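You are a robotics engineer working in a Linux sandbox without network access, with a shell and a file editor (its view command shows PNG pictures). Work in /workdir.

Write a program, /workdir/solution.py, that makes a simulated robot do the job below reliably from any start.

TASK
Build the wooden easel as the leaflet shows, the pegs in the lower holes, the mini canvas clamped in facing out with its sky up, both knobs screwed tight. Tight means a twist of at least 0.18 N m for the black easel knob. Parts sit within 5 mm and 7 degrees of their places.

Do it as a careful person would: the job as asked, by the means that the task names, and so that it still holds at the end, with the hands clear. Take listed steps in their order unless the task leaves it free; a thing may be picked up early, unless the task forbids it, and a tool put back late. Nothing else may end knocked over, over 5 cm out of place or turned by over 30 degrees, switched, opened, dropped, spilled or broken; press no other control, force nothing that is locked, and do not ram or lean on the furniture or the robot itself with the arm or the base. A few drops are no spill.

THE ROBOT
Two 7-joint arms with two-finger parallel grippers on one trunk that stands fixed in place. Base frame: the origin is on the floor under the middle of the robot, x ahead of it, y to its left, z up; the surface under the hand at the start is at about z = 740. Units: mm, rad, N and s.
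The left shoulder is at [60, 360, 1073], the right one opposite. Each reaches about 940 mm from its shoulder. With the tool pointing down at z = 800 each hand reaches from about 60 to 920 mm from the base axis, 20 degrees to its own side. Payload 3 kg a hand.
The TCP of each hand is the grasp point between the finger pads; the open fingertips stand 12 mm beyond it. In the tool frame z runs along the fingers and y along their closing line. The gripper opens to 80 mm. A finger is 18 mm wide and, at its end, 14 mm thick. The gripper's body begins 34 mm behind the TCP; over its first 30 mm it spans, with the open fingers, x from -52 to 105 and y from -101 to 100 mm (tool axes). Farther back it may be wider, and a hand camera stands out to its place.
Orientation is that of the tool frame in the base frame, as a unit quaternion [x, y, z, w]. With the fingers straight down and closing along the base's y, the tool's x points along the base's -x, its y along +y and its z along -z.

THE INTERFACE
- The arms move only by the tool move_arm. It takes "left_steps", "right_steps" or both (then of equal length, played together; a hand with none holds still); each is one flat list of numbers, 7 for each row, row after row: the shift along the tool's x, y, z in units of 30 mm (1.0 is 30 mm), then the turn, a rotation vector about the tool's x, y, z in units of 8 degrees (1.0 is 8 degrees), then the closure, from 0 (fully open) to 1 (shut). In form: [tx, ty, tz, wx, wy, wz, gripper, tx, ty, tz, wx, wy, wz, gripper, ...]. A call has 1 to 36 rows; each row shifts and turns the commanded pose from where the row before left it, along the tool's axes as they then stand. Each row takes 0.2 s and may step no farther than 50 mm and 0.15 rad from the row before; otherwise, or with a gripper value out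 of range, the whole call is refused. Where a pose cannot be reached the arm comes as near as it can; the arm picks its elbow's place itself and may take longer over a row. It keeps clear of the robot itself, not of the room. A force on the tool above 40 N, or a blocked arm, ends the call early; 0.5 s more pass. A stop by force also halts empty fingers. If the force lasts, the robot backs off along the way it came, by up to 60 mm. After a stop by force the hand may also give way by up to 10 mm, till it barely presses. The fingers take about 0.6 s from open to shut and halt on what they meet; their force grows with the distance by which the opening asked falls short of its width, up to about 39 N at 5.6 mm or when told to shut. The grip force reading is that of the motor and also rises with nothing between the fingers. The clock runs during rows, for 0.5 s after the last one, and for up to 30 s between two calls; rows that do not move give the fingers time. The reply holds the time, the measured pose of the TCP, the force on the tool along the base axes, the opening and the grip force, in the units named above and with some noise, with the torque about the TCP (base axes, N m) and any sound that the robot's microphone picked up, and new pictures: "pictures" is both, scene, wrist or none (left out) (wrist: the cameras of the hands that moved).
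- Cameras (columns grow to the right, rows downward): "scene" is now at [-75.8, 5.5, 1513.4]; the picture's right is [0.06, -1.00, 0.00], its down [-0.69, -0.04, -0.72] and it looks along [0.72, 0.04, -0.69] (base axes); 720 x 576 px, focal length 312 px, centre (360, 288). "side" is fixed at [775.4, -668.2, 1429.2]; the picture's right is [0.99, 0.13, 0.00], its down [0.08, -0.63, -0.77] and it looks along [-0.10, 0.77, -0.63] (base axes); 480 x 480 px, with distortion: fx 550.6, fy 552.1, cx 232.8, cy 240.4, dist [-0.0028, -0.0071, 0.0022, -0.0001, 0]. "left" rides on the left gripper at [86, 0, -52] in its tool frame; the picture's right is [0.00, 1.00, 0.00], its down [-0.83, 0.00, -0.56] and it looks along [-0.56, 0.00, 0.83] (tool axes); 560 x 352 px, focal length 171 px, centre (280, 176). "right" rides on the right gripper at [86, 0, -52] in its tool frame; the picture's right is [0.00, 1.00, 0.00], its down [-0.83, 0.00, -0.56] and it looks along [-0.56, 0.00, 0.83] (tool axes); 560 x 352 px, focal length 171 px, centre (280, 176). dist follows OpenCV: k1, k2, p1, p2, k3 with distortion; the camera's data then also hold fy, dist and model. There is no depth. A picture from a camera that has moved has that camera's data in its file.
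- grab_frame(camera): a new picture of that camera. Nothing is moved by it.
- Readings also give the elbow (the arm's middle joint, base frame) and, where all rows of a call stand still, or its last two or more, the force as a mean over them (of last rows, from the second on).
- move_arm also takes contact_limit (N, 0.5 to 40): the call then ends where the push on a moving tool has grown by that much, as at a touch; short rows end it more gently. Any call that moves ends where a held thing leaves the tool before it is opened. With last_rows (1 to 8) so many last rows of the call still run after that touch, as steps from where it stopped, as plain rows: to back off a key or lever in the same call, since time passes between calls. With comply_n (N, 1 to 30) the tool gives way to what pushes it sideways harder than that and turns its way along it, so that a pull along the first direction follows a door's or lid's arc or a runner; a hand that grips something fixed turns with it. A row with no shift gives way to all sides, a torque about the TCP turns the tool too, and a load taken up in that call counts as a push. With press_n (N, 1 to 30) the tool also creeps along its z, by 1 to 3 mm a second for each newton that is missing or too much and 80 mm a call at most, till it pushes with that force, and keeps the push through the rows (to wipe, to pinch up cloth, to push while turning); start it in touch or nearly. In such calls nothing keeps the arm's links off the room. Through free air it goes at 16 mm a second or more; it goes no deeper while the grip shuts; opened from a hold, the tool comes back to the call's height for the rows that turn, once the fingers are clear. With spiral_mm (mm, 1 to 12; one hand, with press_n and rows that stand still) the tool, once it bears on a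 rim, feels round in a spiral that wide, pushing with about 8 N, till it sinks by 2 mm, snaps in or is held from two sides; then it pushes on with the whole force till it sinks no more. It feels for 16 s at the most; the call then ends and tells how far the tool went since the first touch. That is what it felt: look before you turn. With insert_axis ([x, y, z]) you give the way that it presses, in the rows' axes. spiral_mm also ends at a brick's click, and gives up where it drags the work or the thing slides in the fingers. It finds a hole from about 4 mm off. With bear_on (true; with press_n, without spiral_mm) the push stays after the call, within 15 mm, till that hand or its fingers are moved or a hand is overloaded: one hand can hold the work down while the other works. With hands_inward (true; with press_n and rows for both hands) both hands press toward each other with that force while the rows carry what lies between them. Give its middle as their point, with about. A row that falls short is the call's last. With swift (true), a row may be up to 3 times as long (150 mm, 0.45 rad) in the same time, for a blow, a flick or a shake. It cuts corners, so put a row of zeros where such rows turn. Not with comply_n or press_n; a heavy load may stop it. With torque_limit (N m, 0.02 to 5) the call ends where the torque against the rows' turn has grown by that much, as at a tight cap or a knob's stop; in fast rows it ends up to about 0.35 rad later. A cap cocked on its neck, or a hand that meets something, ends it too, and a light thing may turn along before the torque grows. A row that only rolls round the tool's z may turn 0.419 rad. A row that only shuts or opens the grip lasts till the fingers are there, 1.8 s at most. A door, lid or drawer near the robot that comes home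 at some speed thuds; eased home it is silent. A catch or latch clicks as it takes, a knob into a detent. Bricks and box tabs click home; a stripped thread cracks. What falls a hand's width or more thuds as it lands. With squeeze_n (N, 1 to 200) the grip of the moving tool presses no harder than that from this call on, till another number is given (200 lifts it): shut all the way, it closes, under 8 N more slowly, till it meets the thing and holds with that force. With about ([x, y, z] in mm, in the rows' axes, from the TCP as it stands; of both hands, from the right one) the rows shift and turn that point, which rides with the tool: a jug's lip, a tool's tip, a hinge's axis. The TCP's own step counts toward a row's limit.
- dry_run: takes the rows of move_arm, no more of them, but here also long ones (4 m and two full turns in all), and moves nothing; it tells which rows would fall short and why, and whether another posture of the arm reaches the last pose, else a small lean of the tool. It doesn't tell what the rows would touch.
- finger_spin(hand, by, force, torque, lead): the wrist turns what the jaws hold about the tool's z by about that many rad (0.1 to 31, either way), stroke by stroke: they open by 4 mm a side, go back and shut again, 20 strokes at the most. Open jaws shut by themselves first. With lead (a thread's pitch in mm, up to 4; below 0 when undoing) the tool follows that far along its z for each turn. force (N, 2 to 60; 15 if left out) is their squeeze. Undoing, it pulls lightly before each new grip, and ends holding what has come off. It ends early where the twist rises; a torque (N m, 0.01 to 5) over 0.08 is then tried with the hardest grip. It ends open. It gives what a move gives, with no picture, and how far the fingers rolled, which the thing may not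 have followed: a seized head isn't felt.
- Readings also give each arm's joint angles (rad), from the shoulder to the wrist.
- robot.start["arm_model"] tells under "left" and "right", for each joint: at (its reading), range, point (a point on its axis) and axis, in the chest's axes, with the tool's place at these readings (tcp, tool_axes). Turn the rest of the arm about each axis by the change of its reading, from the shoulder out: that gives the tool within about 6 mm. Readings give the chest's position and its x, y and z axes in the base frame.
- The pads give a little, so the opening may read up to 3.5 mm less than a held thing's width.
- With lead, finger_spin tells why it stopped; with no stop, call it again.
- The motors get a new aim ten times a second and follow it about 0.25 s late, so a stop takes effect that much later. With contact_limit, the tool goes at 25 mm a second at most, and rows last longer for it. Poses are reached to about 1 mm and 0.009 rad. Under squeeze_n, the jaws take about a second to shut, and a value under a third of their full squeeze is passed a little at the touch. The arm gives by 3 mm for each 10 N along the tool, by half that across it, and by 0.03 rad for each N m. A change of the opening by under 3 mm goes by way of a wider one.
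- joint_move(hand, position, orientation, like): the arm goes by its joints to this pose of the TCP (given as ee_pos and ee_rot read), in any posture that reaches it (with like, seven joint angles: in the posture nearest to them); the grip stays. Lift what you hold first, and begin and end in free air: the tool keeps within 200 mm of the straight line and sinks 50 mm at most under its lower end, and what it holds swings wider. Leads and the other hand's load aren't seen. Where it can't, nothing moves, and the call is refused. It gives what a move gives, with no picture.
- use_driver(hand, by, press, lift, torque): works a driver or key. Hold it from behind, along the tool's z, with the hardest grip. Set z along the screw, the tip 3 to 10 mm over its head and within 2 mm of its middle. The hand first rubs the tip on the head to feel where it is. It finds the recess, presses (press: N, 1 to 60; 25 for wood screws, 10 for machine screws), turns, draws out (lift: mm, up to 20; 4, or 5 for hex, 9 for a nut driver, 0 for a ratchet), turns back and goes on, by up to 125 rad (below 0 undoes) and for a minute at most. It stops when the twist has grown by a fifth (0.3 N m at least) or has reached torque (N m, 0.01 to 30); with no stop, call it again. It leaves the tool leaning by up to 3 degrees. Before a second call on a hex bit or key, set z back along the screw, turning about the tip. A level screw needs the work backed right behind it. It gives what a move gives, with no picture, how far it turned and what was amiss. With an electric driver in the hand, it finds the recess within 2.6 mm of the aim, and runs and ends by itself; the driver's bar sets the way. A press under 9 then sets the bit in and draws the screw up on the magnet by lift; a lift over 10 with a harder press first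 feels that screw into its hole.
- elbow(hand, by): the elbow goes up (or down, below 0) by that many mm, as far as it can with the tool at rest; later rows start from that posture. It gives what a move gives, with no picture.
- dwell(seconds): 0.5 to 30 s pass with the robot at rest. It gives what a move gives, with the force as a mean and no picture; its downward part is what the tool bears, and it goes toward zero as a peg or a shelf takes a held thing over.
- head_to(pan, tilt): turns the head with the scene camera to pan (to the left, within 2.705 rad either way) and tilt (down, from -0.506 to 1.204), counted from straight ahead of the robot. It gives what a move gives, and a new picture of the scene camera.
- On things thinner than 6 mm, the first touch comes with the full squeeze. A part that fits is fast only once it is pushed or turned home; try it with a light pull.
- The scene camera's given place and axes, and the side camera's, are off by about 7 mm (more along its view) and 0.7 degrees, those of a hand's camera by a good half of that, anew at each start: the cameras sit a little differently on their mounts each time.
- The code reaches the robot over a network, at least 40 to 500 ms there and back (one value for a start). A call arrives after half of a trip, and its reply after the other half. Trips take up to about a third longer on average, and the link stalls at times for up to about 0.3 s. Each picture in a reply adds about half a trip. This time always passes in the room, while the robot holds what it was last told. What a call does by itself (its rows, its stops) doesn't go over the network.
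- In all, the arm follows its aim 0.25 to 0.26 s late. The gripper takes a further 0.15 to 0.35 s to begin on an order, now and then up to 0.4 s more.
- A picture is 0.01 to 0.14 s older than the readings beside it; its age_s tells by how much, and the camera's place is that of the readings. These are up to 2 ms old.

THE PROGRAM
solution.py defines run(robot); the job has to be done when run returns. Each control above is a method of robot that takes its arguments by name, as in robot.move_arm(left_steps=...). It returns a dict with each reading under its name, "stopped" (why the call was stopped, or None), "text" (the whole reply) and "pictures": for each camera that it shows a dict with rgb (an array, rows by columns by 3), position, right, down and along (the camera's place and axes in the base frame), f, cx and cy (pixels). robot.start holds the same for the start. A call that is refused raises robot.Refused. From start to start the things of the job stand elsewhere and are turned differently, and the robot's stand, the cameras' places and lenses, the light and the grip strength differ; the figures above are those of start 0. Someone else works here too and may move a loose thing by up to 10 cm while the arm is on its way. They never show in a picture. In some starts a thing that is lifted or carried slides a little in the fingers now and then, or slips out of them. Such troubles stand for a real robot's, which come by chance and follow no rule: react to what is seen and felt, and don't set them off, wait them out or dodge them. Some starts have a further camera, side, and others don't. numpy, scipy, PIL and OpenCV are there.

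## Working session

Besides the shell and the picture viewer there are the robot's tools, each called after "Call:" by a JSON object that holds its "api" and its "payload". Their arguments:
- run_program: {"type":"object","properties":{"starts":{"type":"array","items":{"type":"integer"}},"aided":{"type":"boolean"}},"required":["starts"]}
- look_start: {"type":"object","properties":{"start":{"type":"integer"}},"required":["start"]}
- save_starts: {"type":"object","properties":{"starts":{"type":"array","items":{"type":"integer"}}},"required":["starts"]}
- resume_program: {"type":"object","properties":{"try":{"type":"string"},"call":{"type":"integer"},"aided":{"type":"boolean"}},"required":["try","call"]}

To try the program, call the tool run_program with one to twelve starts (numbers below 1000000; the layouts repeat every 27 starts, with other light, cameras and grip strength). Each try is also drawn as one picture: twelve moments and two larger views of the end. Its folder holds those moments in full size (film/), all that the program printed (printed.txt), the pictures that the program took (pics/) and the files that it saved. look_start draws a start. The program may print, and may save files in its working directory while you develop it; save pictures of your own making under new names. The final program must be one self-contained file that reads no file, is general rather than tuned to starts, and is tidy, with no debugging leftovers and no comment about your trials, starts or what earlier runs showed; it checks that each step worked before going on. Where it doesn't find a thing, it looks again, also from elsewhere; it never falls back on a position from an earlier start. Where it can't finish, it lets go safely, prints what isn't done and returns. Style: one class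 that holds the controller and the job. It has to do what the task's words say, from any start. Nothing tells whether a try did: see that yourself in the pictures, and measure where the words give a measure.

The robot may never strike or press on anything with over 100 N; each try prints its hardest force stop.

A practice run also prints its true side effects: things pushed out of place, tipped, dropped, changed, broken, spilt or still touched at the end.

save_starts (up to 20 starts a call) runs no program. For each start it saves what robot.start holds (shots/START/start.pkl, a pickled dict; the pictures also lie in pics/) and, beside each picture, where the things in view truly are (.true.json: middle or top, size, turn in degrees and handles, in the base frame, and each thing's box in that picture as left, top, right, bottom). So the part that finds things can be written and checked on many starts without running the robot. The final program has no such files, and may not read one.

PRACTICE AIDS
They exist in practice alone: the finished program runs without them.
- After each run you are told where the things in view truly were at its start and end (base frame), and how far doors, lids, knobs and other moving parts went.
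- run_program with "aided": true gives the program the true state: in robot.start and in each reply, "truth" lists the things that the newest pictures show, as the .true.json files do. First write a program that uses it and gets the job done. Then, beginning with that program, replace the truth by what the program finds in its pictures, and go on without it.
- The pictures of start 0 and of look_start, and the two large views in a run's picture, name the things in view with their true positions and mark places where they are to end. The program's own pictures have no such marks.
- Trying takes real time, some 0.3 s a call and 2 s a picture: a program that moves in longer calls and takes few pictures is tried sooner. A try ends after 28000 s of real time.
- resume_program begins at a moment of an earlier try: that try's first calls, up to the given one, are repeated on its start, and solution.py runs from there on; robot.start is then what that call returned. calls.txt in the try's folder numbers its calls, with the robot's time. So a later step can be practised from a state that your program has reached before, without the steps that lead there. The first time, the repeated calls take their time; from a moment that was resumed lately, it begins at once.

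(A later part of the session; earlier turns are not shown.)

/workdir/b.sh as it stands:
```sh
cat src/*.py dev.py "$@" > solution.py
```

```bash
cd /workdir && cat src/n_vision.py
```

```text
    # ------------------------------------------------------------ pictures

    def look(self, hand):
        return self.view_of(hand, self.robot.grab_frame(camera=hand)['pictures'][hand])

    def peer(self, hand, points, wishes):
        """Looks at the points from near by, about along one of the wished directions."""
        self.opening[hand] = 80.0
        cameras = pose(np.mean(points, 0)) @ SIGHTS
        tools, eyes = cameras @ inverse(CAMERA), cameras[:, :3, 3]
        screens = self.room + self.arm_boxes(OTHER[hand]) + self.solids(self.known(), CORES)
        costs = (np.degrees(np.arccos(0.999 * (cameras[:, :3, 2] @ unit(wishes).T).max(1)))
                 + 0.25 * np.linalg.norm(SIGHTS[:, :3, 3], axis=1) + 25 * tools[:, 2, 2]
                 + 90 * np.mean([hidden(point, eyes, screens) for point in points], 0))
        free = np.nonzero(clearance(tools, self.body(hand), self.obstacles(hand) + TABLETOP) > 20)[0]
        best = free[np.argsort(costs[free])[:150]]
        Q, room = self.postures(hand, tools[best])
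        effort = 6 * np.abs(Q - self.joints[hand]).sum(2) - 60 * np.minimum(room, 0.4)
        costs = costs[best] + np.where(room > 0.2, effort, np.inf).min(1)
        for tool in tools[best[np.argsort(costs)[:12:2]]]:
            trial = self.imagine()
            if trial.glide(hand, [tool]) and trial.way_out(hand):
                self.travel(hand, tool)
                break
        view = self.look(hand)
        self.rest(hand)
        return view

    def view_of(self, hand, picture):
        axes = Rotation.from_matrix(np.c_[picture['right'], picture['down'], picture['along']])
        view = SimpleNamespace(
            hand=hand, given=pose(picture['position'], axes.as_matrix()), f=picture['f'],
            centre=np.array([picture['cx'], picture['cy']]) - 0.5, image=picture['rgb'].astype(np.float32),
            arms=self.arm_boxes(OTHER[hand])
            + placed(self.tool[hand], grown(PALM[:1] + finger_boxes(self.width[hand]), 1.5)))
        tone = tones(view.image)
        if hand not in self.table_tone:
            spots = lattice([box((520, -600, TABLE), (950, 700, TABLE))], (25, 70, 1))
            spots = spots[self.in_sight(view, spots, view.arms)]
            self.table_tone[hand] = usual_tone(read(tone, self.project(view, spots)))
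        tone -= self.table_tone[hand]
        view.colours = colour_maps(tone - table_light(tone))
        return view

    def camera(self, view):
        return view.given @ self.mounting[view.hand]

    def project(self, view, points):
        local = apply(inverse(self.camera(view)), points)
        return view.centre + view.f * local[:, :2] / np.maximum(local[:, 2:], 1e-3)

    def in_sight(self, view, points, blockers):
        pixels = self.project(view, points)
        seen = ((pixels > 2) & (pixels < np.array(view.image.shape[1::-1]) - 3)).all(1)
        seen[seen] = ~hidden(self.camera(view)[:3, 3], points[seen], blockers)
        return seen

    def cover(self, view, boxes):
        """The pixels that the boxes fill."""
        mask, camera = np.zeros(view.image.shape[:2], np.uint8), self.camera(view)
        for solid in boxes:
            points = lattice([solid], np.maximum(4, solid[1] // 25).astype(int))
            points = points[(points - camera[:3, 3]) @ camera[:3, 2] > 5]
            if len(points):
                cv2.fillConvexPoly(mask, cv2.convexHull(self.project(view, points).round().astype(np.int32)), 1)
        return mask

    def blockers(self, view, part):
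        """What may hide the part in this view."""
        eye = self.camera(view)[:3, 3]
        boxes = view.arms + grown(self.solids(self.known([part]), CORES), -0.4)
        points = apply(part.pose, lattice(SOLIDS[part.kind]))
        rays = np.linspace(eye, points.mean(0), 12)
        spread = np.linalg.norm(points - points.mean(0), axis=1).max() * np.linspace(0, 1, 12)
        near = (point_gaps(rays, boxes).T < spread + np.linalg.norm(rays[1] - eye)).any(1)
        return list(itertools.compress(boxes, near))

    # ------------------------------------------------------------ fitting the parts to the pictures

    def traces(self, views, parts):
        """The points on the parts' edges that each view should show."""
        traces = []
        for view, part in itertools.product(views, parts):
            eye = apply(inverse(part.pose), self.camera(view)[:3, 3])
            distance = point_gaps(eye, SOLIDS[part.kind]).min()
            points, directions = edge_points(part.kind, eye, max(1.2, 2.5 * distance / view.f))
            seen = ~hidden(eye, points, grown(CORES[part.kind], -0.4))
            seen[seen] = self.in_sight(view, apply(part.pose, points[seen]), self.blockers(view, part))
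            if seen.sum() > 3:
                traces.append(SimpleNamespace(view=view, part=part, points=points[seen],
                                              directions=directions[seen]))
        return traces

    def measure(self, traces, freedoms, reach):
        """Edge strengths across the traces, and how far each freedom would move them (pixels)."""
        strengths, effects = [], []
        for trace in traces:
            view, camera = trace.view, self.camera(trace.view)
            points = apply(trace.part.pose, trace.points)
            pixels = self.project(view, points)
            ahead = self.project(view, apply(trace.part.pose, trace.points + trace.directions))
            normals = unit((ahead - pixels + 1e-9)[:, ::-1] * (1, -1))
            depth = (points - camera[:3, 3]) @ camera[:3, 2:3]
            slope = np.c_[view.f * normals, -((pixels - view.centre) * normals).sum(1)] / depth
            stride = np.maximum(1, 0.65 * np.linalg.norm(slope, axis=1, keepdims=True))    # coarser near by
            offsets, strength = contrast(view.image, pixels, stride * normals, reach)
            slope = slope / stride @ camera[:3, :3].T
            columns = [np.zeros((len(points), 0))]
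            for freedom in freedoms:
                if freedom.hand:
                    sign, frame = -(freedom.hand == view.hand), camera
                else:
                    sign, frame = any(trace.part is part for part in freedom.parts), freedom.frame
                lever = np.cross(points - frame[:3, 3], slope)
                columns.append(sign * np.c_[slope @ frame[:3, :3], lever @ frame[:3, :3]] * freedom.spread)
            strengths.append(strength)
            effects.append(np.hstack(columns))
        return offsets, np.concatenate(strengths), np.concatenate(effects)

    def freedom(self, parts, frame, shifts, degrees, hand=None):
        """Lets the parts, or a hand's camera, move by about so much along and about frame's axes."""
        return SimpleNamespace(parts=parts, frame=frame, hand=hand, used=np.zeros(6),
                               spread=np.r_[shifts, np.radians(degrees)].astype(float))

    def sliding(self, parts, mm, degrees):
        """The freedom of things that stand on the table."""
        middle = (parts[0].pose @ bulk(parts[0].kind)[0])[:3, 3]
        return self.freedom(parts, pose(middle), (mm, mm, 0), (0, 0, degrees))

    def use(self, freedom, amounts):
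        freedom.used += amounts
        step = twist(amounts * freedom.spread)
        if freedom.hand:
            self.mounting[freedom.hand] = self.mounting[freedom.hand] @ step
        for part in freedom.parts:
            part.pose = rigid(freedom.frame @ step @ inverse(freedom.frame) @ part.pose)

    def scan(self, traces, freedom):
        """Tries a grid over the three weightiest motions of a freedom, then each of them finely."""
        offsets, strength, effect = self.measure(traces, [freedom], 10)
        rows = np.nonzero(effect.any(1))[0]
        if not len(rows):
            return
        strength, effect = np.sqrt(np.minimum(strength[rows], 0.5)), effect[rows]

        def best(trials, weights):
            rows = np.nonzero(weights > 0.2)[0]
            rows = rows[::len(rows) // 900 + 1]
            index = np.clip(np.round(2 * (trials @ effect[rows].T - offsets[0])), 0, len(offsets) - 1)
            merit = strength[rows, index.astype(int)] @ weights[rows] + 1
            return trials[np.argmax(merit * (1 - 0.006 * ((trials + freedom.used) ** 2).sum(1)))]

        sizes = np.sqrt((effect ** 2).mean(0))
        motions, axes = np.argsort(-sizes)[:3], [np.zeros(1)] * 6
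        for i in motions:
            half = int(min(7, np.ceil(3 * sizes[i])))
            axes[i] = np.arange(-half, half + 1) * 2.5 / max(half, 1)
        amounts = best(np.array(list(itertools.product(*axes))), np.ones(len(rows)))
        for i in motions[sizes[motions] > 0]:
            trials = np.where(np.arange(6) == i, np.linspace(-2.5, 2.5, 41)[:, None], amounts)
            amounts = best(trials, np.abs(effect[:, i]) / np.abs(effect[:, i]).max())
        self.use(freedom, amounts)

    def fit(self, views, freedoms, parts=(), scan=()):
        """Moves the parts and cameras till their edges lie on those in the pictures.

        Freedoms given under scan are first searched coarsely."""
        parts = {id(part): part for group in (parts, *(f.parts for f in freedoms)) for part in group}
        traces = self.traces(views, parts.values())
        if not traces:
            return
        for freedom in scan:
            self.scan(traces, freedom)
        for reach in (2.5, 2, 2, 1.5, 1.5):
            offsets, strength, effect = self.measure(traces, freedoms, reach)
            miss, height = nearest_edge(offsets, strength)
            weight = ramp(height, 0.02, 0.15) / (1 + (3 * miss / reach) ** 2)
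            used = np.concatenate([freedom.used for freedom in freedoms])
            amounts = np.linalg.solve(effect.T @ (weight[:, None] * effect) + np.eye(len(used)),
                                      effect.T @ (weight * miss) - used)
            for freedom, amount in zip(freedoms, amounts.reshape(-1, 6)):
                self.use(freedom, amount)

    def share(self, views, part, points, colour, facing=None):
        """The share of these points of the part that show the colour; None if hardly any is seen."""
        values = []
        for view in views:
            eye = apply(inverse(part.pose), self.camera(view)[:3, 3])
            if facing is None or unit(eye - points.mean(0)) @ facing > 0.2:
                seen = apply(part.pose, points)
                seen = seen[self.in_sight(view, seen, self.blockers(view, part))]
                values += list(read(view.colours[colour], self.project(view, seen)).ravel())
        return np.mean(values) if len(values) >= 8 else None

    def support(self, views, part):
        """How well the views bear out the part at its pose, from 0 to 1: by the share of it that
        shows in the right colour, and the share found of its edges and of those that fix it lengthwise."""
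        colour = COLOUR[part.kind]
        patches = [(lattice([bulk(part.kind)], (7, 3, 7), 2.5), colour)] + PAINTING * (part.kind == 'canvas')
        shares = [share for patch in patches if (share := self.share(views, part, *patch)) is not None]
        traces = self.traces(views, [part])
        if not traces or not shares:
            return 0.0
        lengthwise = self.freedom([part], part.pose, np.eye(3)[bulk(part.kind)[1].argmax()], (0, 0, 0))
        offsets, strength, effect = self.measure(traces, [lengthwise], 2)
        miss, height = nearest_edge(offsets, strength)
        found = ramp(height, 0.02, 0.1) * ramp(np.abs(miss), 1.3, 0.6)
        weights = ramp(np.abs(effect).sum(1), 0.05, 0.25)
        ends = (found @ weights + 3 * found.mean()) / (weights.sum() + 3)
        alone = 1.0
        if part.kind in HALOS and part.seat is None:
            alone = ramp(self.share(views, part, HALOS[part.kind], colour) or 0, 0.7, 0.3)
        DEBUG(part, shares + [alone, ends], found)
        return alone * ramp(np.mean(shares), 0.15, 0.85) * min(ends, found.mean()) * len(found) / (len(found) + 20)

    # ------------------------------------------------------------ finding the parts

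    def overhead(self, view, image, height):
        """An image of the view laid on the grid of the table at a height; -1 where it shows nothing."""
        inward = inverse(self.camera(view))
        plane = np.c_[CELL * inward[:3, :2], apply(inward, (*GRID_CORNER, TABLE + height))]
        lens = np.array([[view.f, 0, view.centre[0]], [0, view.f, view.centre[1]], [0, 0, 1]])
        laid = cv2.warpPerspective(image, lens @ plane, GRID_SIZE, borderValue=-1,
                                   flags=cv2.INTER_NEAREST | cv2.WARP_INVERSE_MAP)
        columns, rows = np.meshgrid(*map(np.arange, GRID_SIZE), sparse=True)
        return np.where(plane[2, 0] * columns + plane[2, 1] * rows + plane[2, 2] > 10, laid, -1)

    def layers(self, views, colour, height, boxes):
        """For each view, how well each cell of the grid fits the colour; -1 where it is hidden."""
        return np.array([self.overhead(view, np.where(
            self.cover(view, grown(view.arms, 2.5) + boxes), -1, view.colours[colour]), height)
            for view in views], np.float32)

    def map_table(self, views):
        """Finds the table's outline."""
        layers = self.layers(views, 'thing', 1, [])
        bare = ((layers >= 0) & (layers < 0.3)).any(0).astype(np.uint8)
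        _, labels, sizes, _ = cv2.connectedComponentsWithStats(cv2.erode(bare, np.ones((5, 5))))
        largest = labels == 1 + np.argmax(sizes[1:, cv2.CC_STAT_AREA])
        outline = cv2.approxPolyDP(cv2.convexHull(cv2.findNonZero(largest.astype(np.uint8))), 2, True)
        self.on_table = cv2.dilate(cv2.fillConvexPoly(0 * bare, outline, 1), np.ones((5, 5)))
        self.outline = GRID_CORNER + CELL * outline[:, 0]

    def map_room(self, views):
        """Puts boxes round whatever else is on the table: where no view sees through to bare table."""
        known = grown(self.solids(self.known()), 5)
        left = self.outline[:, 1].max()
        self.room = [box((0, left, TABLE), (1400, left + 100, 1700))]     # a wall may stand at the table's end
        allowed = cv2.erode(self.on_table, np.ones((11, 11)), borderValue=1)
        allowed[:, GRID_SIZE[0] // 2:] = 1
        for solid in grown(known, 8):
            cells = (lattice([solid])[:, :2] - GRID_CORNER) / CELL
            cv2.fillConvexPoly(allowed, cv2.convexHull(cells.round().astype(np.int32)), 0)
        for low, high in ((3, 25), (25, 55), (55, 95), (95, 160), (160, 230), (230, 300)):
            layers = self.layers(views, 'thing', low, known + grown(self.room[:1], 20))
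            filled = (layers > 0.7).any(0) & ~((layers >= 0) & (layers < 0.3)).any(0) & (allowed > 0)
            filled = cv2.morphologyEx(filled.astype(np.uint8), cv2.MORPH_OPEN, np.ones((5, 5)))
            allowed &= cv2.erode(filled, np.ones((11, 11))) if low > 50 else cv2.dilate(filled, np.ones((31, 31)))
            for tile in tiles(filled):
                near, far = GRID_CORNER + CELL * (np.reshape(tile, (2, 2)) - 0.5)
                self.room.append(box((*near, TABLE), (*far, TABLE + high)))

    def guesses(self, views, part, rest):
        """Poses in which the part may be lying in this way."""
        boxes = [solid for solid in grown(self.solids(self.known([part])), 1.5)
                 if lattice([solid])[:, 2].max() > TABLE + rest.height - 6]
        layers = self.layers(views, rest.colour or COLOUR[part.kind], rest.height, boxes)
        seen = layers >= 0
        evidence = ((layers * seen).sum(0) / (seen.sum(0) + 0.15 * len(views) ** 0.5)) ** 2 * self.on_table
        places = rectangles(evidence.astype(np.float32), rest.length / CELL, rest.width / CELL,
                            3 if rest.length > 60 else 7)
        return [shift(*(GRID_CORNER + CELL * np.array([column, row])), TABLE) @ turn(Z, angle) @ frame
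                for column, row, angle in places for frame in rest.frames]

    def hints(self, part):
        """The stand is likely to be under the canvas, and the block under the knobs."""
        if part.kind == 'stand':
            return [canvas.pose @ shift(z=TABLE - canvas.pose[2, 3]) for canvas in self.loose('canvas')]
        knobs = [knob.pose[:2, 3] for knob in self.loose('knob')] * (part.kind == 'block')
        return [shift(*a, TABLE) @ turn(Z, np.degrees(np.arctan2(*(b - a)[::-1]))) @ shift(-20)
                for a, b in itertools.permutations(knobs, 2)]

    def best_of(self, views, part, poses, mm=2.5, degrees=1.5):
        """Fits the part from each of the poses and keeps the one that the views bear out best."""
        others = self.solids(self.known(self.group(part)))
        best = FOUND, None
        for T in poses:
            if clearance(T, [bulk(part.kind)], others)[0] > -mm - 2:
                self.place(part, T)
                freedom = self.sliding(self.group(part), mm, degrees)
                self.fit(views, [freedom], scan=[freedom])
                merit = self.support(views, part)
                if merit > best[0]:
                    best = merit, part.pose
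        self.place(part, best[1])
        return best[0] if part.pose is not None else 0

    def search(self, views, part):
        self.place(part, None)
        poses = [T for rest in RESTS[part.kind] for T in self.guesses(views, part, rest)]
        return self.best_of(views, part, self.hints(part) + poses)

    def calibrate(self, views, scan=0):
        """Finds how the cameras sit on the hands, together with the places of the known parts."""
        cameras = [self.freedom([], None, (4, 4, 6), (0.5, 0.5, 0.5), hand) for hand in HANDS]
        places = [self.sliding(self.group(part), 3, 2) for part in self.known() if part.seat is None]
        if places:
            self.fit(views, cameras + places, scan=(cameras + places) * scan)

    def recognise(self, views):
        """Checks the parts that are known, and searches for the others."""
        first = not self.known()
        if self.outline is None:
            self.map_table(views)
        if first:
            self.search(views, self.base)
            self.calibrate(views, 2)
            self.search(views, self.base)
            self.calibrate(views)
        for part in self.known():
            if part.seat is None:
                self.best_of(views, part, [part.pose])
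        for part in self.parts:
            if part.pose is None and part.seat is None:
                self.search(views, part)
        if first:
            self.calibrate(views)
            self.map_table(views)
        self.map_room(views)

    def survey(self):
        """Looks over the whole table with both hands, each time from somewhat different places."""
        views = []
        nudge = 25 * self.surveys ** 0.5 * apply(turn(Z, 137 * self.surveys), X)
        self.surveys += 1
        self.rest('right')
        for hand in HANDS:
            self.opening[hand] = 80.0
            for x, y, height, bearing, tilt in STATIONS[hand]:
                station = shift(x, y, TABLE + height) @ turn(Z, bearing) @ DOWN @ turn(Y, tilt) @ shift(-86, 0, 52)
                for by in (nudge, nudge + 90 * OUTWARD[hand] * Y, (-40, 0, 100)):
                    goal = moved(station, by)
                    roomy = clearance(goal, self.body(hand), self.obstacles(hand))[0] > 20
                    path = roomy and self.route(hand, goal)
                    if path:
                        self.go(hand, path)
                        views.append(self.look(hand))
                        break
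            self.rest(hand)
        self.recognise(views)
```

```bash
cd /workdir && sed -n 1,270p src/s_job.py
```

```text
    # ------------------------------------------------------------ taking, carrying and letting go

    def confirm(self, hand, part, spread=0):
        """Looks at a loose part and takes up its exact place; spread widens the search (mm)."""
        starts = [moved(part.pose, spread * np.array([x, y, 0])) for x, y in FEELING[:7 if spread else 1]]
        merit = self.best_of([self.look(hand)], part, starts, 2.5, 3 if spread else 1.5)
        if merit < (FOUND if part.kind in SPINS else SURE):
            self.place(part, None)
            raise RuntimeError('the %s is not where it was' % part.kind)

    def take(self, plan):
        part, hand, grip = plan.part, plan.hand, plan.grip
        self.grip[hand], self.opening[hand], part.pose = grip, grip.opening, part.pose @ plan.spin
        self.travel(hand, part.pose @ grip.pose @ HOVER, [part.pose @ grip.pose])
        self.confirm(hand, part)
        part.home, at, self.at_work[hand] = part.pose, part.pose @ grip.pose, True
        if grip.mode == 'press':
            self.line(hand, moved(at, 8 * Z))
            if self.line(hand, moved(at, -6 * Z), step=1.5, contact_limit=2):
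                raise RuntimeError('the fingers do not feel the %s' % part.kind)
            self.line(hand, moved(self.aim[hand], -5.5 * Z))
        else:
            self.line(hand, at @ shift(z=-32))
            if not self.line(hand, at, step=4, contact_limit=4):
                if apart(self.tool[hand], at)[0] > 3.5:
                    raise RuntimeError('the hand meets something on its way to the %s' % part.kind)
                self.line(hand, moved(self.aim[hand], 0.8 * Z))
            else:
                self.settle(hand, at)
            self.fingers(hand, 0, squeeze_n=8 if grip.mode == 'soft' else 200)
            if abs(self.width[hand] - grip.width) > (3 if grip.mode == 'firm' else 9):
                raise RuntimeError('the fingers did not close on the %s' % part.kind)
        if part.kind not in SPINS:
            self.confirm(hand, part)
        self.in_tool[hand] = inverse(self.aim[hand]) @ part.pose
        if grip.mode == 'firm':     # the pads centre the part and square it up
            off = inverse(self.tool[hand]) @ part.pose @ grip.pose
            self.in_tool[hand] = twist(np.r_[off[:3, 3] * (1, 0, 1), rotvec(off[:3, :3]) * Y]) @ inverse(grip.pose)
        self.held[hand] = part
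        if grip.lift and not self.line(hand, moved(self.aim[hand], grip.lift * Z), step=8):
            raise RuntimeError('the %s does not lift' % part.kind)

    def holding(self, hand, T):
        """The tool's pose with the held part at T."""
        return T @ inverse(self.in_tool[hand])

    def offset(self, hand, frame):
        return (inverse(frame) @ self.held[hand].pose)[:3, 3]

    def carry(self, hand, poses, then=()):
        tools = [self.holding(hand, T) for T in (*poses, *then)]
        if self.grip[hand].lift:
            self.travel(hand, tools[0], tools[1:])
        if len(poses) > 1 and not self.drive(hand, through([self.aim[hand], *tools[1:len(poses)]], 8, 4)):
            raise RuntimeError('the %s was stopped on its way' % self.held[hand].kind)

    def bring(self, hand, T):
        self.line(hand, self.holding(hand, T), step=10)
        self.settle(hand, self.holding(hand, T), 0.4)

    def push(self, hand, frame, height, force, step=1.0):
        """Moves the held part along the frame's z to a height, or till it is stopped. Tells how far it got."""
        goal = moved(self.aim[hand], (height - self.offset(hand, frame)[2]) * frame[:3, 2])
        self.line(hand, goal, step, contact_limit=force)
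        return self.offset(hand, frame)[2]

    def let_go(self, hand, back=45):
        grip, self.held[hand] = self.grip[hand], None
        if grip.mode == 'press':
            self.line(hand, moved(self.aim[hand], 15 * Z), step=5)
        else:
            self.fingers(hand, grip.opening, squeeze_n=200)
        self.line(hand, self.aim[hand] @ shift(z=-20), step=5)
        self.line(hand, self.aim[hand] @ shift(z=20 - back))
        self.at_work[hand] = False

    def set_down(self, hand, T):
        """Lowers the held part on to the table at T, lets go and looks whether it stays there."""
        part, level = self.held[hand], pose(T[:3, 3])
        if self.grip[hand].lift:
            self.settle(hand, self.aim[hand])
            height = self.push(hand, level, -8, 1.5 if part.kind == 'peg' else 3, 1.5 if part.kind == 'peg' else 3)
            if height > (7 if part.kind == 'peg' else 20):
                raise RuntimeError('the %s does not reach the table' % part.kind)
        self.let_go(hand, 45 if self.grip[hand].lift else 70)
        self.place(part, T)
        self.confirm(hand, part, 0 if self.grip[hand].lift else 12)

    def relocate(self, plan):
        self.take(plan)
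        self.carry(plan.hand, plan.way.poses[:-1], plan.way.poses[-1:])
        self.set_down(plan.hand, plan.way.poses[-1])
        self.rest(plan.hand)

    # ------------------------------------------------------------ making room

    def on_free_table(self, part, poses, gap, more=()):
        """The gap between the part and other things at each pose; 0 where it is too small or off the table."""
        poses = np.array(poses)
        gaps = clearance(poses, self.shape(part), self.surroundings(part) + list(more), 60 if part.kind == 'peg' else 32)
        corners = lattice(SOLIDS[part.kind]) @ poses[:, :3, :3].transpose(0, 2, 1) + poses[:, None, :3, 3]
        return np.where((gaps >= gap) & (self.inside_table(corners).min(1) > 5), gaps, 0)

    def level_way(self, part, goal, angle, lift, cost):
        """The way that takes the part level over the table, turning by the angle; None if it is not free."""
        middle = (part.pose @ bulk(part.kind)[0])[:3, 3]
        travel = (goal @ bulk(part.kind)[0])[:3, 3] - middle
        poses = [pose(middle + t * travel + lift * Z) @ turn(Z, t * angle) @ pose(-middle) @ part.pose
                 for t in np.linspace(0, 1, 9)]
        gaps = clearance(through(poses, 10, 4), self.shape(part), self.surroundings(part), 10)
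        at_start = clearance(poses[0], self.shape(part), self.surroundings(part), 10)[0]
        if gaps.min() < min(8, at_start - 0.5):
            return None
        return SimpleNamespace(poses=poses + [moved(poses[-1], -lift * Z)], cost=cost)

    def grip_cost(self, part, poses):
        """For each of the part's poses, the cost of the best plain grip with either hand."""
        grips = [grip for grip in GRIPS[part.kind] if grip.fits and grip.cost == 0]
        costs = [self.ease(hand, part, np.array(poses) @ turn(Z, angle), grips)
                 for hand in HANDS for angle in SPINS.get(part.kind, [0])[::4]]
        return np.min(costs, (0, 2))

    def later_plans(self, part, T):
        """Plans that take the part from T to each of its open seats, when the easel has got that far."""
        future = self.future()
        others = [other for other in self.known([part, self.base])
                  if other.seat is None and clearance(other.pose, SOLIDS[other.kind], future)[0] > 0]
        base, twin = copy.copy(self.base), copy.copy(part)
        base.pose, twin.pose = self.site, T
        for count, step in enumerate(STEPS):
            if step.kind == part.kind and not self.is_done(step):
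                trial = self.imagine(placed(self.site, built(count)))
                trial.base, trial.parts = base, [base, twin, *others]
                yield trial.plan_step(step, [twin])

    def spots(self, part, keep_out):
        """Ways to free places on the table from which the part can be taken easily."""
        centre, half = bulk(part.kind)
        middle, length = (part.pose @ centre)[:3, 3], (part.pose @ centre)[:3, half.argmax()]
        level = turn(Z, -np.degrees(np.arctan2(length[1], length[0]))) @ pose(-middle) @ part.pose
        level = moved(level, (TABLE - apply(level, lattice(SOLIDS[part.kind]))[:, 2].min()) * Z)
        poses = np.array([shift(x, y) @ turn(Z, angle) @ level
                          for x in range(540, 801, 30) for y in range(-560, 661, 20)
                          for angle in ([0] if part.kind in SPINS else [0, 90, 180, 270])])
        gaps = self.on_free_table(part, poses, 20, keep_out)
        middles = (poses @ centre)[:, :3, 3]
        away = np.linalg.norm(middles - self.site[:3, 3], axis=1)
        costs = ((-0.08 if part.kind == 'upright' else 0.03) * away - gaps
                 + 0.5 * np.maximum(60 - self.inside_table(middles), 0) + 0.1 * np.maximum(middles[:, 0] - 680, 0))
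        best = np.array([i for i in np.argsort(costs) if gaps[i]][:150], int)
        if len(best):
            costs[best] += self.imagine(self.future()).grip_cost(part, poses[best])
        ways, tried = [], []
        for i in best[np.argsort(costs[best])]:
            if len(tried) == 16 or len(ways) >= 4 * len(SPINS.get(part.kind, [0])[::3]) or costs[i] == np.inf:
                break
            if all(max(apart(poses[i], T)) > 35 + 4 * len(tried) for T in tried):
                tried.append(poses[i])
                if part.kind == 'canvas' or all(self.later_plans(part, poses[i])):
                    turned = [poses[i] @ turn(Z, angle) for angle in SPINS.get(part.kind, [0])[::3]]
                    ways += [SimpleNamespace(poses=[moved(T, 45 * Z), T], cost=costs[i]) for T in turned]
        return ways

    def draw_near(self, part):
        """Slides a part that the fingers cannot get at to where they can."""
        ways = []
        for distance, angle in itertools.product((30, 60, 100, 150, 200), ROUND):
            goal = moved(part.pose, apply(turn(Z, angle), distance * X))
            if self.on_free_table(part, [goal], 15)[0]:
                ways.append(self.level_way(part, goal, 0, 0, 0.1 * distance))
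        ways = [way for way in ways if way]
        if ways:
            costs = self.grip_cost(part, [way.poses[-1] for way in ways])
            ways = [SimpleNamespace(poses=way.poses, cost=way.cost + cost)
                    for way, cost in zip(ways, costs) if cost < np.inf]
        plan = self.choose(part, DRAGS.get(part.kind), ways)
        if plan is None:
            raise RuntimeError('no hand gets at the %s' % part.kind)
        self.relocate(plan)

    def put_aside(self, part, keep_out):
        """Moves the part to a free place. Tells whether a hand could get at it."""
        plan = self.choose(part, GRIPS[part.kind], self.spots(part, keep_out))
        if plan:
            self.relocate(plan)
        return bool(plan)

    def future(self):
        """The room that the easel will take."""
        return placed(self.site, SOLIDS['base'] + built(3))

    def corridor(self):
        """The room that the base needs on its way to the site, and the hands around it there."""
        stations = np.linspace(self.base.pose[:3, 3], self.site[:3, 3], 4)
        sweep = [box((-r, -s, 0), (r, s, 60), pose(at)) for at in stations for r, s in ((145, 85), (85, 145), (120, 120))]
        return sweep * int(apart(self.base.pose, self.site)[0] > 40) + [box((-150, -140, 0), (150, 110, 300), self.site)]

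    def choose_site(self):
        """A place near the robot where both hands can work on the easel, its front to the robot."""
        others = [part for part in self.known(self.group(self.base)) if part.kind not in ('upright', 'peg')]
        sites = np.array([shift(x, y, TABLE) @ turn(Z, -90) for x in range(610, 681, 10) for y in range(-60, 101, 10)])
        gaps = clearance(sites, SOLIDS['base'], self.room + self.solids(others), 25)
        margins = np.array([self.inside_table(apply(T, lattice(SOLIDS['base']))).min() for T in sites])
        costs = 0.5 * sites[:, 0, 3] + 0.4 * np.abs(sites[:, 1, 3] + 10) - gaps + 1000 * ((gaps < 10) | (margins < 6))
        self.site = sites[np.argmin(costs)]

    def clear_site(self):
        self.choose_site()
        for _ in range(8):
            corridor = self.corridor()
            in_way = [part for kind in ('upright', 'peg') for part in self.loose(kind)
                      if clearance(part.pose, SOLIDS[part.kind], corridor)[0] < 0]
            if not any(self.put_aside(part, corridor) for part in in_way):
                stuck = [part for part in in_way if part.kind == 'upright']
                if not stuck:
                    return
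                self.draw_near(stuck[0])

    def set_base(self):
        """Brings the base to the site, if need be in several moves."""
        base = self.base
        for _ in range(6):
            self.clear_site()
            distance, angle = apart(base.pose, self.site)
            if distance < 12 and angle < 3:
                self.site = base.pose
                return
            angle = (heading(self.site) - heading(base.pose) + 180) % 360 - 180
            angles = [angle] + [angle - np.copysign(360, angle)] * int(abs(angle) > 120)
            ways = {'carry': [], 'drag': []}
            for whole, share, turned in itertools.product(angles, (1, 0.75, 0.5, 0.3), (1, 0.7, 0.4, 0)):
                goal = moved(base.pose, share * (self.site - base.pose)[:3, 3]) @ turn(Z, turned * whole)
                cost = (1 - share) * distance + (1 - turned) * abs(whole) + 80 * (share * turned < 1)
                if self.on_free_table(base, [goal], 8)[0]:
                    lifted = (self.level_way(base, goal, turned * whole, lift, cost + lift) for lift in (12, 35, 65))
                    ways['carry'].append(next(filter(None, lifted), None))
                    ways['drag'].append(self.level_way(base, goal, turned * whole, 0, cost))
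            plan = (self.choose(base, GRIPS['base'], list(filter(None, ways['carry'])))
                    or self.choose(base, DRAGS['base'], list(filter(None, ways['drag']))))
            if plan is None:
                break
            self.relocate(plan)
        raise RuntimeError('the base cannot be brought near')

    def gather_pegs(self):
        """Brings forward the pegs that could not be reached past the erected easel."""
        for peg in self.loose('peg'):
            costs = [plan.grip.cost if plan else np.inf for plan in self.later_plans(peg, peg.pose)]
            if max(costs) > 30 and not self.put_aside(peg, self.corridor()) and max(costs) == np.inf:
                self.reach_past_canvas(peg)

    def reach_past_canvas(self, peg):
        """Stands the canvas on the table for a while, to get at a peg that is behind it."""
        canvas = self.loose('canvas')[0]
        home = canvas.pose
        shoulder = self.arm['right' if peg.pose[1, 3] < 0 else 'left'].points[1]
        reach = [box((-70, -70, 0), (70, 70, 200), pose(at * (1, 1, 0) + TABLE * Z))
                 for at in np.linspace(peg.pose[:3, 3], shoulder, 12)[:4]]
        if not self.put_aside(canvas, reach + grown(self.future(), 10)):
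            raise RuntimeError('no hand gets at a peg')
        moved_peg = self.put_aside(peg, self.corridor() + grown(placed(home, SOLIDS['canvas']), 30))
        plan = self.choose(canvas, GRIPS['canvas'], [SimpleNamespace(poses=[moved(home, 45 * Z), home], cost=0)])
        if plan:
            self.relocate(plan)
        if not moved_peg:
            raise RuntimeError('no hand gets at a peg')

    # ------------------------------------------------------------ fitting the parts
```

```bash
cd /workdir && sed -n 271,520p src/s_job.py; cat dev.py x_log.py x_stop.py
```

```text
    def rail(self):
        return self.base.pose @ RAIL

    def fitted(self, kind):
        return [part for part in self.group(self.base) if part.kind == kind]

    def is_done(self, step):
        return any(part.seat is not None and part.step is step for part in self.parts)

    def plan_step(self, step, parts):
        seat = self.rail() @ step.seat
        above = shift(0, step.aside, step.top + 16)
        ways = [SimpleNamespace(poses=[seat @ above @ turn(Z, angle), seat @ turn(Z, angle)], cost=0, turn=angle)
                for angle in step.turns]
        grips = [grip for grip in GRIPS[step.kind] if grip.fits]
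        return next(filter(None, (self.choose(part, grips, ways) for part in parts)), None)

    def inspect(self, views, *more):
        """Finds how the easel and each of its parts stand, and fits further freedoms to the same views.

        Tells how well the views bear out the parts that these freedoms move."""
        group = self.group(self.base)
        for part in group[1:]:
            part.seat = part.step.seat
        self.place(self.base, self.base.pose)
        easel = self.sliding(group, 1.5, 0.7)
        plays = [self.freedom([part], part.pose @ shift(z=SOCKET / 2), *PLAY[part.kind]) for part in group[1:]]
        loose = [play for play in plays if play.parts[0].kind in ('upright', 'peg', 'canvas')]
        cameras = [self.freedom([], None, (0.7, 0.7, 0.7), (0.15, 0.15, 0.15), hand) for hand in HANDS]
        mounting = dict(self.mounting)
        self.fit(views, [easel, *cameras, *plays, *more], scan=[easel, *loose, *more])
        self.merits = merits = [max(self.support(views, part) for part in group[:4])]
        merits += [self.support(views, freedom.parts[0]) for freedom in more]
        self.mounting = mounting
        for part in group[1:]:
            part.seat = inverse(self.rail()) @ part.pose
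        if merits[0] < FOUND:
            self.place(self.base, None)
            raise RuntimeError('the easel is not where it was')
        return min(merits)

    def take_aim(self, hand, step, closely):
        """Looks how the held part and the easel stand to each other; closely, from a second side too."""
        part, other = self.held[hand], OTHER[hand]
        ends = [apply(part.pose, 2 * Z), apply(self.rail() @ step.seat, (step.top + 1) * Z)]
        second = self.peer(other, ends, np.outer((1, -1), self.tool[hand][:3, 1])) if closely else self.look(other)
        in_fingers = self.freedom([part], self.tool[hand], (1.5, 0.3, 1.5), (0.2, 1, 0.2))
        if self.inspect([second, self.look(hand)], in_fingers) < FOUND:
            raise RuntimeError('the %s does not lie in the fingers as it should' % part.kind)
        self.in_tool[hand] = inverse(self.tool[hand]) @ part.pose

    def opening_for(self, step):
        """The step's seat, set off by as much as the uprights lean where the part meets them."""
        rail, x = self.rail(), step.seat[0, 3]
        if step.kind == 'upright':
            return rail @ step.seat
        height = apply(step.seat, step.gate * Z)[2]
        tops = np.array(sorted(apply(part.seat, (SOCKET + height) * Z).tolist() for part in self.fitted('upright')))
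        share = 0.5 + x / 120
        off = (1 - share) * tops[0] + share * tops[1] - (x, 0, height)
        across = tops[1] - tops[0]
        return rail @ shift(*off[:2]) @ turn(Z, np.degrees(np.arctan2(across[1], across[0])) * (x == 0)) @ step.seat

    def thread(self, hand, step, angle, places):
        """Feels for the opening and pushes the held part home. Tells whether it got there."""
        mouth, seat = self.opening_for(step), self.rail() @ step.seat
        gate = step.gate
        for x, y in step.feel * np.array(places):
            self.bring(hand, mouth @ shift(x, y, step.top + 4) @ turn(Z, angle))
            height = self.push(hand, mouth, gate - 3, 3, 1 if step.top - gate < 10 else 2)
            if height < gate:
                break
            if height > step.top + 4:
                raise RuntimeError('something is in the way of the %s' % step.kind)
            self.push(hand, mouth, step.top + 4, 8, 4)
        else:
            return False
        if step.kind == 'knob':
            return self.screw(hand)
        if gate > 60:       # the uprights guide it from here
            self.line(hand, self.holding(hand, seat @ shift(z=8)), step=5, contact_limit=step.force)
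        for force in (1, 1.6, 2.4):
            if self.push(hand, seat, -5, force * step.force, 1.5) < 3.5:
                return True
            self.push(hand, seat, self.offset(hand, seat)[2] + 2, 8)
        return False

    def plug(self, hand, step, angle):
        """Sets an upright into its socket: one corner first, then straightened against two walls."""
        socket = self.rail() @ step.seat @ shift(z=SOCKET) @ turn(Z, angle)
        toward = np.sign(apply(self.in_tool[hand], [X, Y])[:, 2] - self.in_tool[hand][2, 3] + 1e-3)
        side = -toward * (1, 1) if abs(self.in_tool[hand][2, 0]) > 0.5 else -toward

        def corner_at(inward, height, lean, **options):
            T = socket @ pose((*side * inward, height)) @ turn((-side[1], side[0], 0), lean) @ pose((*-8 * side, 0))
            self.line(hand, self.holding(hand, T), **options)
            return apply(inverse(socket) @ self.held[hand].pose, (*8 * side, 0))

        corner_at(4.5, 4, 12)
        corner = corner_at(4.5, -5, 12, step=2, contact_limit=2)
        corner_at(10, corner[2] - 0.5, 12, step=2)
        corner = corner_at(10, corner[2] - 6, 12, step=2, contact_limit=3)
        corner_at(corner[:2] * side, corner[2] - 1.5, 0, step=3, degrees=2)
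        return corner_at(8.3, -SOCKET - 7, 0, step=3, contact_limit=step.force)[2] < 4 - SOCKET

    def screw(self, hand):
        """Takes a new grip, true to the stud, and turns the knob down till it is tight."""
        knob, self.held[hand] = self.held[hand], None
        self.fingers(hand, self.grip[hand].opening)
        self.settle(hand, knob.pose @ self.grip[hand].pose, 0.4)
        for _ in range(5):
            reply = self.note(self.robot.finger_spin(hand=hand, by=16, force=15, torque=0.25, lead=1.0))
            self.aim[hand] = self.tool[hand]
            if 'torque asked for' in (reply['stopped'] or ''):
                return True
        raise RuntimeError('the knob does not come tight')

    def fit_part(self, step):
        """One step of the leaflet: fetches a part, fits it and looks whether it sits."""
        if self.is_done(step):
            return
        for _ in range(3):
            parts = self.loose(step.kind)
            if not parts:
                raise RuntimeError('the %s is not to be seen' % step.kind)
            plan = self.plan_step(step, parts)
            if plan:
                break
            if step.kind in DRAGS or not self.put_aside(parts[0], self.corridor()):
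                self.draw_near(parts[0])
        else:
            raise RuntimeError('the %s cannot be brought to its place' % step.kind)
        part, hand = plan.part, plan.hand
        self.take(plan)
        self.carry(hand, plan.way.poses[:1], plan.way.poses[1:])
        for again, places in enumerate([FEELING[:1] + FEELING[:7]] * 2 + [FEELING] * 2):
            self.take_aim(hand, step, again or step.kind in SPINS)
            if (self.plug(hand, step, plan.way.turn) if step.kind == 'upright'
                    else self.thread(hand, step, plan.way.turn, places)):
                break
            self.push(hand, self.rail() @ step.seat, step.top + 10, 15, 4)
            self.bring(hand, plan.way.poses[0])
        else:
            raise RuntimeError('the %s does not go in' % step.kind)
        self.let_go(hand)
        part.seat, part.step = step.seat, step
        self.place(self.base, self.base.pose)
        self.check_seat(hand, part)
        self.rest(hand)

    def check_seat(self, hand, part):
        merit = self.inspect([self.look(hand) for hand in HANDS], self.freedom([part], part.pose, (0, 0, 2), (0, 0, 0)))
        if merit < FOUND or apart(part.seat, part.step.seat)[0] > 4.5:
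            part.seat = part.pose = None
            raise RuntimeError('the %s does not sit in its place' % part.kind)

    def nudge(self, part, pushes):
        """Pushes a fitted part to its seat with the closed fingertips."""
        part.pose = self.rail() @ part.step.seat
        plan = self.choose(part, pushes, [SimpleNamespace(poses=[part.pose], cost=0)])
        if plan is None:
            raise RuntimeError('no hand gets at the %s' % part.kind)
        hand, push = plan.hand, part.step.seat @ plan.spin @ plan.grip.pose
        self.opening[hand] = 0.0
        self.travel(hand, self.rail() @ push @ HOVER, [self.rail() @ push])
        self.inspect([self.look(hand) for hand in HANDS])
        self.settle(hand, self.rail() @ push @ HOVER)
        self.line(hand, self.rail() @ push, step=2, contact_limit=5)
        self.line(hand, self.rail() @ push @ HOVER, step=8)
        self.rest(hand)

    def align(self):
        """Pushes home the canvas and the pegs, which creep while the knobs are turned, and looks the easel over."""
        for kind, sides in NUDGES.items():
            for part, pushes in itertools.product(self.fitted(kind), sides):
                self.nudge(part, pushes)
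        heads = [apply(peg.pose, 47 * Z) for peg in self.fitted('peg')]
        sights = [self.peer(hand, heads + [apply(self.rail(), (0, -30, 150))],
                            [self.base.pose[:3, :3] @ (0.7 * OUTWARD[hand], 1, -0.2)]) for hand in HANDS]
        self.inspect(sights)
        for part in self.group(self.base)[1:]:
            distance, angle = apart(part.seat, part.step.seat)
            DEBUG2(self, sights, part, distance, angle)
            if distance > 4 or angle > 6 or (part.kind in NUDGES and self.support(sights, part) < FOUND):
                raise RuntimeError('the %s does not sit in its place' % part.kind)

    # ------------------------------------------------------------ the job

    def find_parts(self):
        if not self.surveys:
            self.survey()
        missing = [part.kind for part in self.parts if part.pose is None and part.kind not in FIXTURES]
        if missing:
            raise RuntimeError('not to be seen: ' + ', '.join(missing))

    def clear_hands(self):
        """Puts back what a hand still holds, and takes the arms out of the way."""
        for hand in sorted(HANDS, key=lambda hand: self.tool[hand][0, 3], reverse=True):
            self.aim[hand] = self.tool[hand]
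            part = self.held[hand]
            if part and self.grip[hand].lift:
                self.carry(hand, [moved(part.home, 45 * Z)], [part.home])
                self.set_down(hand, part.home)
            elif self.at_work[hand]:
                self.let_go(hand)
            self.rest(hand)

    def attempt(self, action, *arguments):
        try:
            action(*arguments)
        except (RuntimeError, self.robot.Refused) as trouble:
            print('Trouble:', trouble)
            return False
        return True

    def run(self, first=0):
        tasks = [('finding the parts', self.find_parts), ('setting up the base', self.set_base),
                 ('gathering the pegs', self.gather_pegs)]
        tasks += [('fitting the ' + step.kind, self.fit_part, step) for step in STEPS]
        tasks += [('aligning the canvas and the pegs', self.align)]
        for i, (_, *task) in enumerate(tasks):
            if i < first: continue
            self.TASK(i)
            for _ in range(5):
                if self.attempt(*task):
                    break
                any(self.attempt(self.clear_hands) for _ in range(3))
                self.attempt(self.survey)
            else:
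                print('Not done:', ', '.join(task[0] for task in tasks[i:]))
                return
        print('The easel is built.')


def run(robot):
    Easel(robot).run()

import pickle
np.set_printoptions(precision=1,suppress=True,linewidth=170)
KIND={'easel base':'base','easel upright':'upright','brush trough':'trough','canvas ledge':'ledge','dark canvas clamp':'clamp','crown rail':'crown','ledge peg':'peg','black easel knob':'knob','mini canvas':'canvas','fittings block':'block','slotted canvas block':'stand'}
VERBOSE=False
def DEBUG(part,shares,found):
    if VERBOSE: print('      ',part.kind,part.pose[:3,3],'%.0f'%heading(part.pose),np.round(100*np.array(shares)),'%.2f %d'%(found.mean(),len(found)))
def DEBUG2(*a): pass
def truepose(t):
    k=KIND[t['name']]; T=pose(t['centre'])@turn(Z,t['yaw'])
    if k=='upright' and t['tilt']>45: return T@turn(Y,-90)@shift(0,0,-130)
    T[2,3]=t['foot_top_z'][0]; return T
def world(truth):
    return [SimpleNamespace(kind=KIND[t['name']],pose=truepose(t),seat=None) for t in truth if t['name'] in KIND]
def err(p,T):
    if p.pose is None: return 'NONE'
    c=[t for t in T if t.kind==p.kind]
    if not c: return '?'
    t=min(c,key=lambda t:apart(t.pose,p.pose)[0]); c=(0,0,130) if p.kind=='upright' else (0,0,0)
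    d=apply(p.pose,c)-apply(t.pose,c); a=apart(t.pose,p.pose)[1]
    return '%.1f,%.1f'%tuple(d[:2])+('z%.0f'%d[2] if abs(d[2])>1 else '')+('' if p.kind in('peg','knob') else '/%.1f'%(min(a,180-a) if p.kind in('crown','stand') else a))

import time,traceback
LOG=open('log.txt','w'); CALLS=open('moves.txt','w')
def log(*a): print(*a,file=LOG,flush=True)
def f1(v): return ','.join('%.1f'%x for x in v)
def six(T): return f1(T[:3,3])+'|'+f1(np.degrees(rotvec(T[:3,:3])))
class Dev(Easel):
    truth=(); calls=0; pics=0
    def note(s,reply):
        s.calls+=1; r=super().note(reply)
        h=getattr(s,'cur','left'); print(s.calls-1,'%.1f'%reply['t'],h[0],f1(s.tool[h][:3,3]),'F',f1(reply[h+'_ft_force']),'T',f1(10*np.array(reply[h+'_torque'])),'w%.1f'%s.width[h],'STOP' if reply.get('stopped') else '','>'.join(f.name for f in traceback.extract_stack()[-6:-1] if f.name not in('drive','line','attempt','run')),file=CALLS,flush=True)
        st=reply.get('stopped'); heard=[l for l in reply.get('text','').split('\n') if 'heard' in l.lower()]
        if (st and 'as much as was asked' not in st) or heard: log('   ! c%d'%s.calls,st,heard)
        return r
    def drive(s,hand,*a,**k): s.cur=hand; return super().drive(hand,*a,**k)
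    def go(s,hand,path):
        q=path and s.follow(hand,[path],s.joints[hand])[1][0,-1]
        try: super().go(hand,path)
        finally:
            if path and np.abs(q-s.joints[hand]).max()>0.15: log('   stray c%d n%d'%(s.calls,len(path)),hand,f1(q),f1(s.joints[hand]))
    def look(s,hand):
        o=s.robot.grab_frame(camera=hand); s.calls+=1; s.pics+=1; s.truth=o.get('truth') or (); s.recent={t['name']+str(np.round(np.array(t['centre'])/9)):t for t in s.truth}|(s.recent if getattr(s,'at',0)==s.calls-1 else {}); s.at=s.calls; s.truth=list(s.recent.values()); p=o['pictures'][hand]
        v=s.view_of(hand,p); v.n=s.pics; s.seen={(t['name'],tuple(t['centre'])):t for t in s.truth}|getattr(s,'seen',{})
        d=dict(p); d['rgb']=cv2.imencode('.png',p['rgb'])[1]
        st={k:x for k,x in s.__dict__.items() if k not in('robot','seen','last')}
        pickle.dump((hand,d,st),open('view%03d.pkl'%s.pics,'wb')); s.last=v
        return v
    def terr(s,p):
        if p.pose is None: return 'NONE'
        c=[t for t in s.truth if KIND.get(t['name'])==p.kind]
        if not c: return '?'
        pts=apply(p.pose,[lattice(SOLIDS[p.kind]).min(0),lattice(SOLIDS[p.kind]).max(0)]).mean(0)
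        t=min(c,key=lambda t:np.linalg.norm(pts-t['centre'])); return 'e'+f1(pts-t['centre'])+(' y%.1f t%.0f/%s'%((heading(p.pose)-t['yaw']+90)%180-90,np.degrees(np.arccos(p.pose[2,2])),t['tilt']) if p.kind not in SPINS else ' t%s'%t['tilt'])
    def recognise(s,views):
        t=time.process_time(); super().recognise(views); T=world(s.seen.values())
        log('survey c%d t%.0f cpu%.0f views%d room%d'%(s.calls,s.reply['t'],time.process_time()-t,len(views),len(s.room)),*[six(s.mounting[h]) for h in HANDS])
        log('  ',' '.join('%s %.2f %s'%(p.kind[:3],s.support(views,p) if p.pose is not None else 0,err(p,T)) for p in s.parts if p.seat is None))
    def survey(s): s.seen={}; super().survey()
    def best_of(s,*a,**k): s.merit=super().best_of(*a,**k); return s.merit
    def confirm(s,hand,part,spread=0):
        was=part.pose
        try: super().confirm(hand,part,spread)
        finally: log('  confirm v%d m%.2f d%s %s'%(s.pics,s.merit,f1(apart(was,part.pose)) if part.pose is not None else '-',s.terr(part)))
    def take(s,plan):
        g=plan.grip; e=plan.way.poses[-1]@bulk(plan.part.kind)[0]
        log('TAKE c%d t%.0f %s %s %s%d'%(s.calls,s.reply['t'],plan.part.kind,plan.hand,g.mode,g.cost),'' if hasattr(plan.way,'turn') else '>%d,%d,%d'%(*e[:2,3],heading(e)))
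        super().take(plan); log('  held w%.1f f%.0f'%(s.width[plan.hand],s.reply[plan.hand+'_finger_force']),six(s.in_tool[plan.hand]@g.pose))
    def inspect(s,views,*more):
        b=s.base.pose; ps=[p for f in more for p in f.parts]; was=[p.pose for p in ps]
        try: return super().inspect(views,*more)
        finally:
            if s.base.pose is not None: log('  inspect v%d m%s base d%s %s'%(s.pics,f1(10*np.array(s.merits)),f1(apart(b,s.base.pose)),s.terr(s.base)),*['%s d%s %s'%(p.kind,f1((inverse(w)@p.pose)[:3,3]),s.terr(p)) for p,w in zip(ps,was)],'lean',*[f1(apply(u.seat,(0,0,236))[:2]-u.step.seat[:2,3]) for u in s.fitted('upright')])
            else: log('  inspect v%d m%s'%(s.pics,f1(10*np.array(s.merits))))
    def state(s): return {k:x for k,x in s.__dict__.items() if k not in('robot','last','seen','truth')}
    def TASK(s,i): s.task=i; pickle.dump(s.state(),open('task%d.pkl'%i,'wb'))
    def push(s,hand,frame,height,force,step=1.0):
        a=s.offset(hand,frame); r=super().push(hand,frame,height,force,step)
        if height<a[2]: log('    push %s>%.0f: %s F%s'%(f1(a),height,f1(s.offset(hand,frame)),f1(s.reply[hand+'_ft_force'])))
        return r
    def plug(s,hand,step,angle):
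        r=super().plug(hand,step,angle); log('    plug',r,f1(s.offset(hand,s.rail()@step.seat))); return r
    def attempt(s,action,*a):
        try: action(*a)
        except (RuntimeError,s.robot.Refused) as e:
            log('TROUBLE c%d'%s.calls,e,'@','>'.join(f.name for f in traceback.extract_tb(e.__traceback__)[1:])); print('Trouble:',e)
            pickle.dump(s.state(),open('trouble%d.pkl'%s.calls,'wb')); return False
        return True
def DEBUG2(s,views,part,d,a): log('   final',part.kind,f1((inverse(part.step.seat)@part.seat)[:3,3]),'%.1f m%.2f'%(a,s.support(views,part)),s.terr(part))
def run(robot):
    if 'STATE' in globals():
        import base64,zlib
        s=Dev.__new__(Dev); s.__dict__=pickle.loads(zlib.decompress(base64.b64decode(STATE))); s.robot=robot; s.seen={}
        for p in s.parts:
            if p.seat is not None: p.step=min((q for q in STEPS if q.kind==p.kind),key=lambda q:apart(q.seat,p.step.seat)[0])
        s.run(s.task)
    else: s=Dev(robot); s.run()
    log('END t%.0f cpu%.0f'%(s.reply['t'],time.process_time()),sum(p.seat is not None for p in s.parts))
_att=Dev.attempt
def att(s,*a):
    if not _att(s,*a): raise SystemExit
    return True
Dev.attempt=att
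_run0=run
def run(robot):
    try: _run0(robot)
    except SystemExit: pass
```

```bash
cd /workdir && cat res.py; cat lg.sh; ls runs | tail -32 | tr '\n' ' '; echo; for d in runs/030* runs/031*; do echo $d $(grep -c 'slipped' $d/log.txt) $(grep -c TROUBLE $d/log.txt); done; wc -l runs/036_start111/calls.txt; tail -3 runs/036_start111/calls.txt | cut -c1-200; tail -n 12 runs/036_start111/log.txt | cut -c1-220
```

```text
import sys,glob,pickle,zlib,base64,os
d=glob.glob('runs/%03d_*'%int(sys.argv[1])+(sys.argv[3] if len(sys.argv)>3 else ''))[0]; raw=open(d+'/task%s.pkl'%sys.argv[2],'rb').read()
os.system('sh b.sh x_log.py '+os.environ.get('X','')); open('solution.py','a').write('STATE=%r\n'%base64.b64encode(zlib.compress(raw)))
print(os.path.basename(d),'call',pickle.loads(raw)['calls']-1)
# lg.sh DIR [width]: log with runs of pushes folded
awk '/^    push/{n++; last=$0; next} {if(n){print last " (x" n ")"; n=0} print}' $(ls -d runs/*$1* | tail -1)/log.txt | cut -c1-${2:-170}
029_start64 030_start81 030_start83 030_start84 030_start85 030_start86 030_start87 030_start89 030_start91 031_start110 031_start111 031_start112 031_start113 031_start114 031_start115 031_start118 031_start119 032_start121 032_start123 032_start124 032_start125 032_start126 032_start127 032_start128 032_start129 032_start132 032_start133 032_start134 033_start111 034_start111 035_start111 036_start111 
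runs/030_start81 0 20
runs/030_start83 2 7
runs/030_start84 0 5
runs/030_start85 0 8
runs/030_start86 0 5
runs/030_start87 0 5
runs/030_start89 4 14
runs/030_start91 0 5
runs/031_start110 0 5
runs/031_start111 1 3
runs/031_start112 0 1
runs/031_start113 0 1
runs/031_start114 0 0
runs/031_start115 0 5
runs/031_start118 0 1
runs/031_start119 1 1
544 runs/036_start111/calls.txt
542 1307.0 s move_arm
543 1314.8 s move_arm
544 1315.0 s grab_frame
    push -1.0,-0.9,16.2>6: -1.7,-1.6,13.9 F0.2,-0.3,0.3
    push 0.0,-2.1,16.0>6: 0.4,-0.9,13.8 F0.6,0.3,1.1
    push 1.4,-0.1,15.5>6: 0.8,-0.4,13.8 F-0.7,0.3,-0.2
    push 1.2,0.4,16.1>6: 1.4,-0.3,13.9 F0.2,-0.3,0.9
  inspect v102 m8.4,7.0 base d0.6,0.1 e0.2,-0.8,-0.1 y-0.6 t0/0 knob d0.4,0.0,-0.2 e-0.2,-1.9,1.3 t10 lean 0.3,-0.5 0.8,0.6
    push 0.3,-0.6,16.0>6: 0.1,-1.4,7.7 F0.7,0.0,0.5
   ! c521 the twist at the wrist rose to the torque asked for []
  inspect v104 m8.8,7.2 base d1.3,0.1 e-0.6,-1.8,-0.1 y0.6 t0/0 knob d0.3,-2.6,0.4 e-0.1,-0.8,0.8 t9 lean 0.0,-0.0 0.5,-0.8
  inspect v105 m7.4 base d0.6,0.1 e-0.9,-1.3,-0.1 y0.5 t0/0 lean 0.7,0.8 0.0,-0.0
  inspect v106 m8.1 base d0.4,0.0 e-0.9,-0.9,-0.1 y0.4 t0/0 lean -0.0,-0.0 -0.9,1.0
  inspect v107 m0.0
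TROUBLE c545 the easel is not where it was @ align>nudge>inspect>inspect
```

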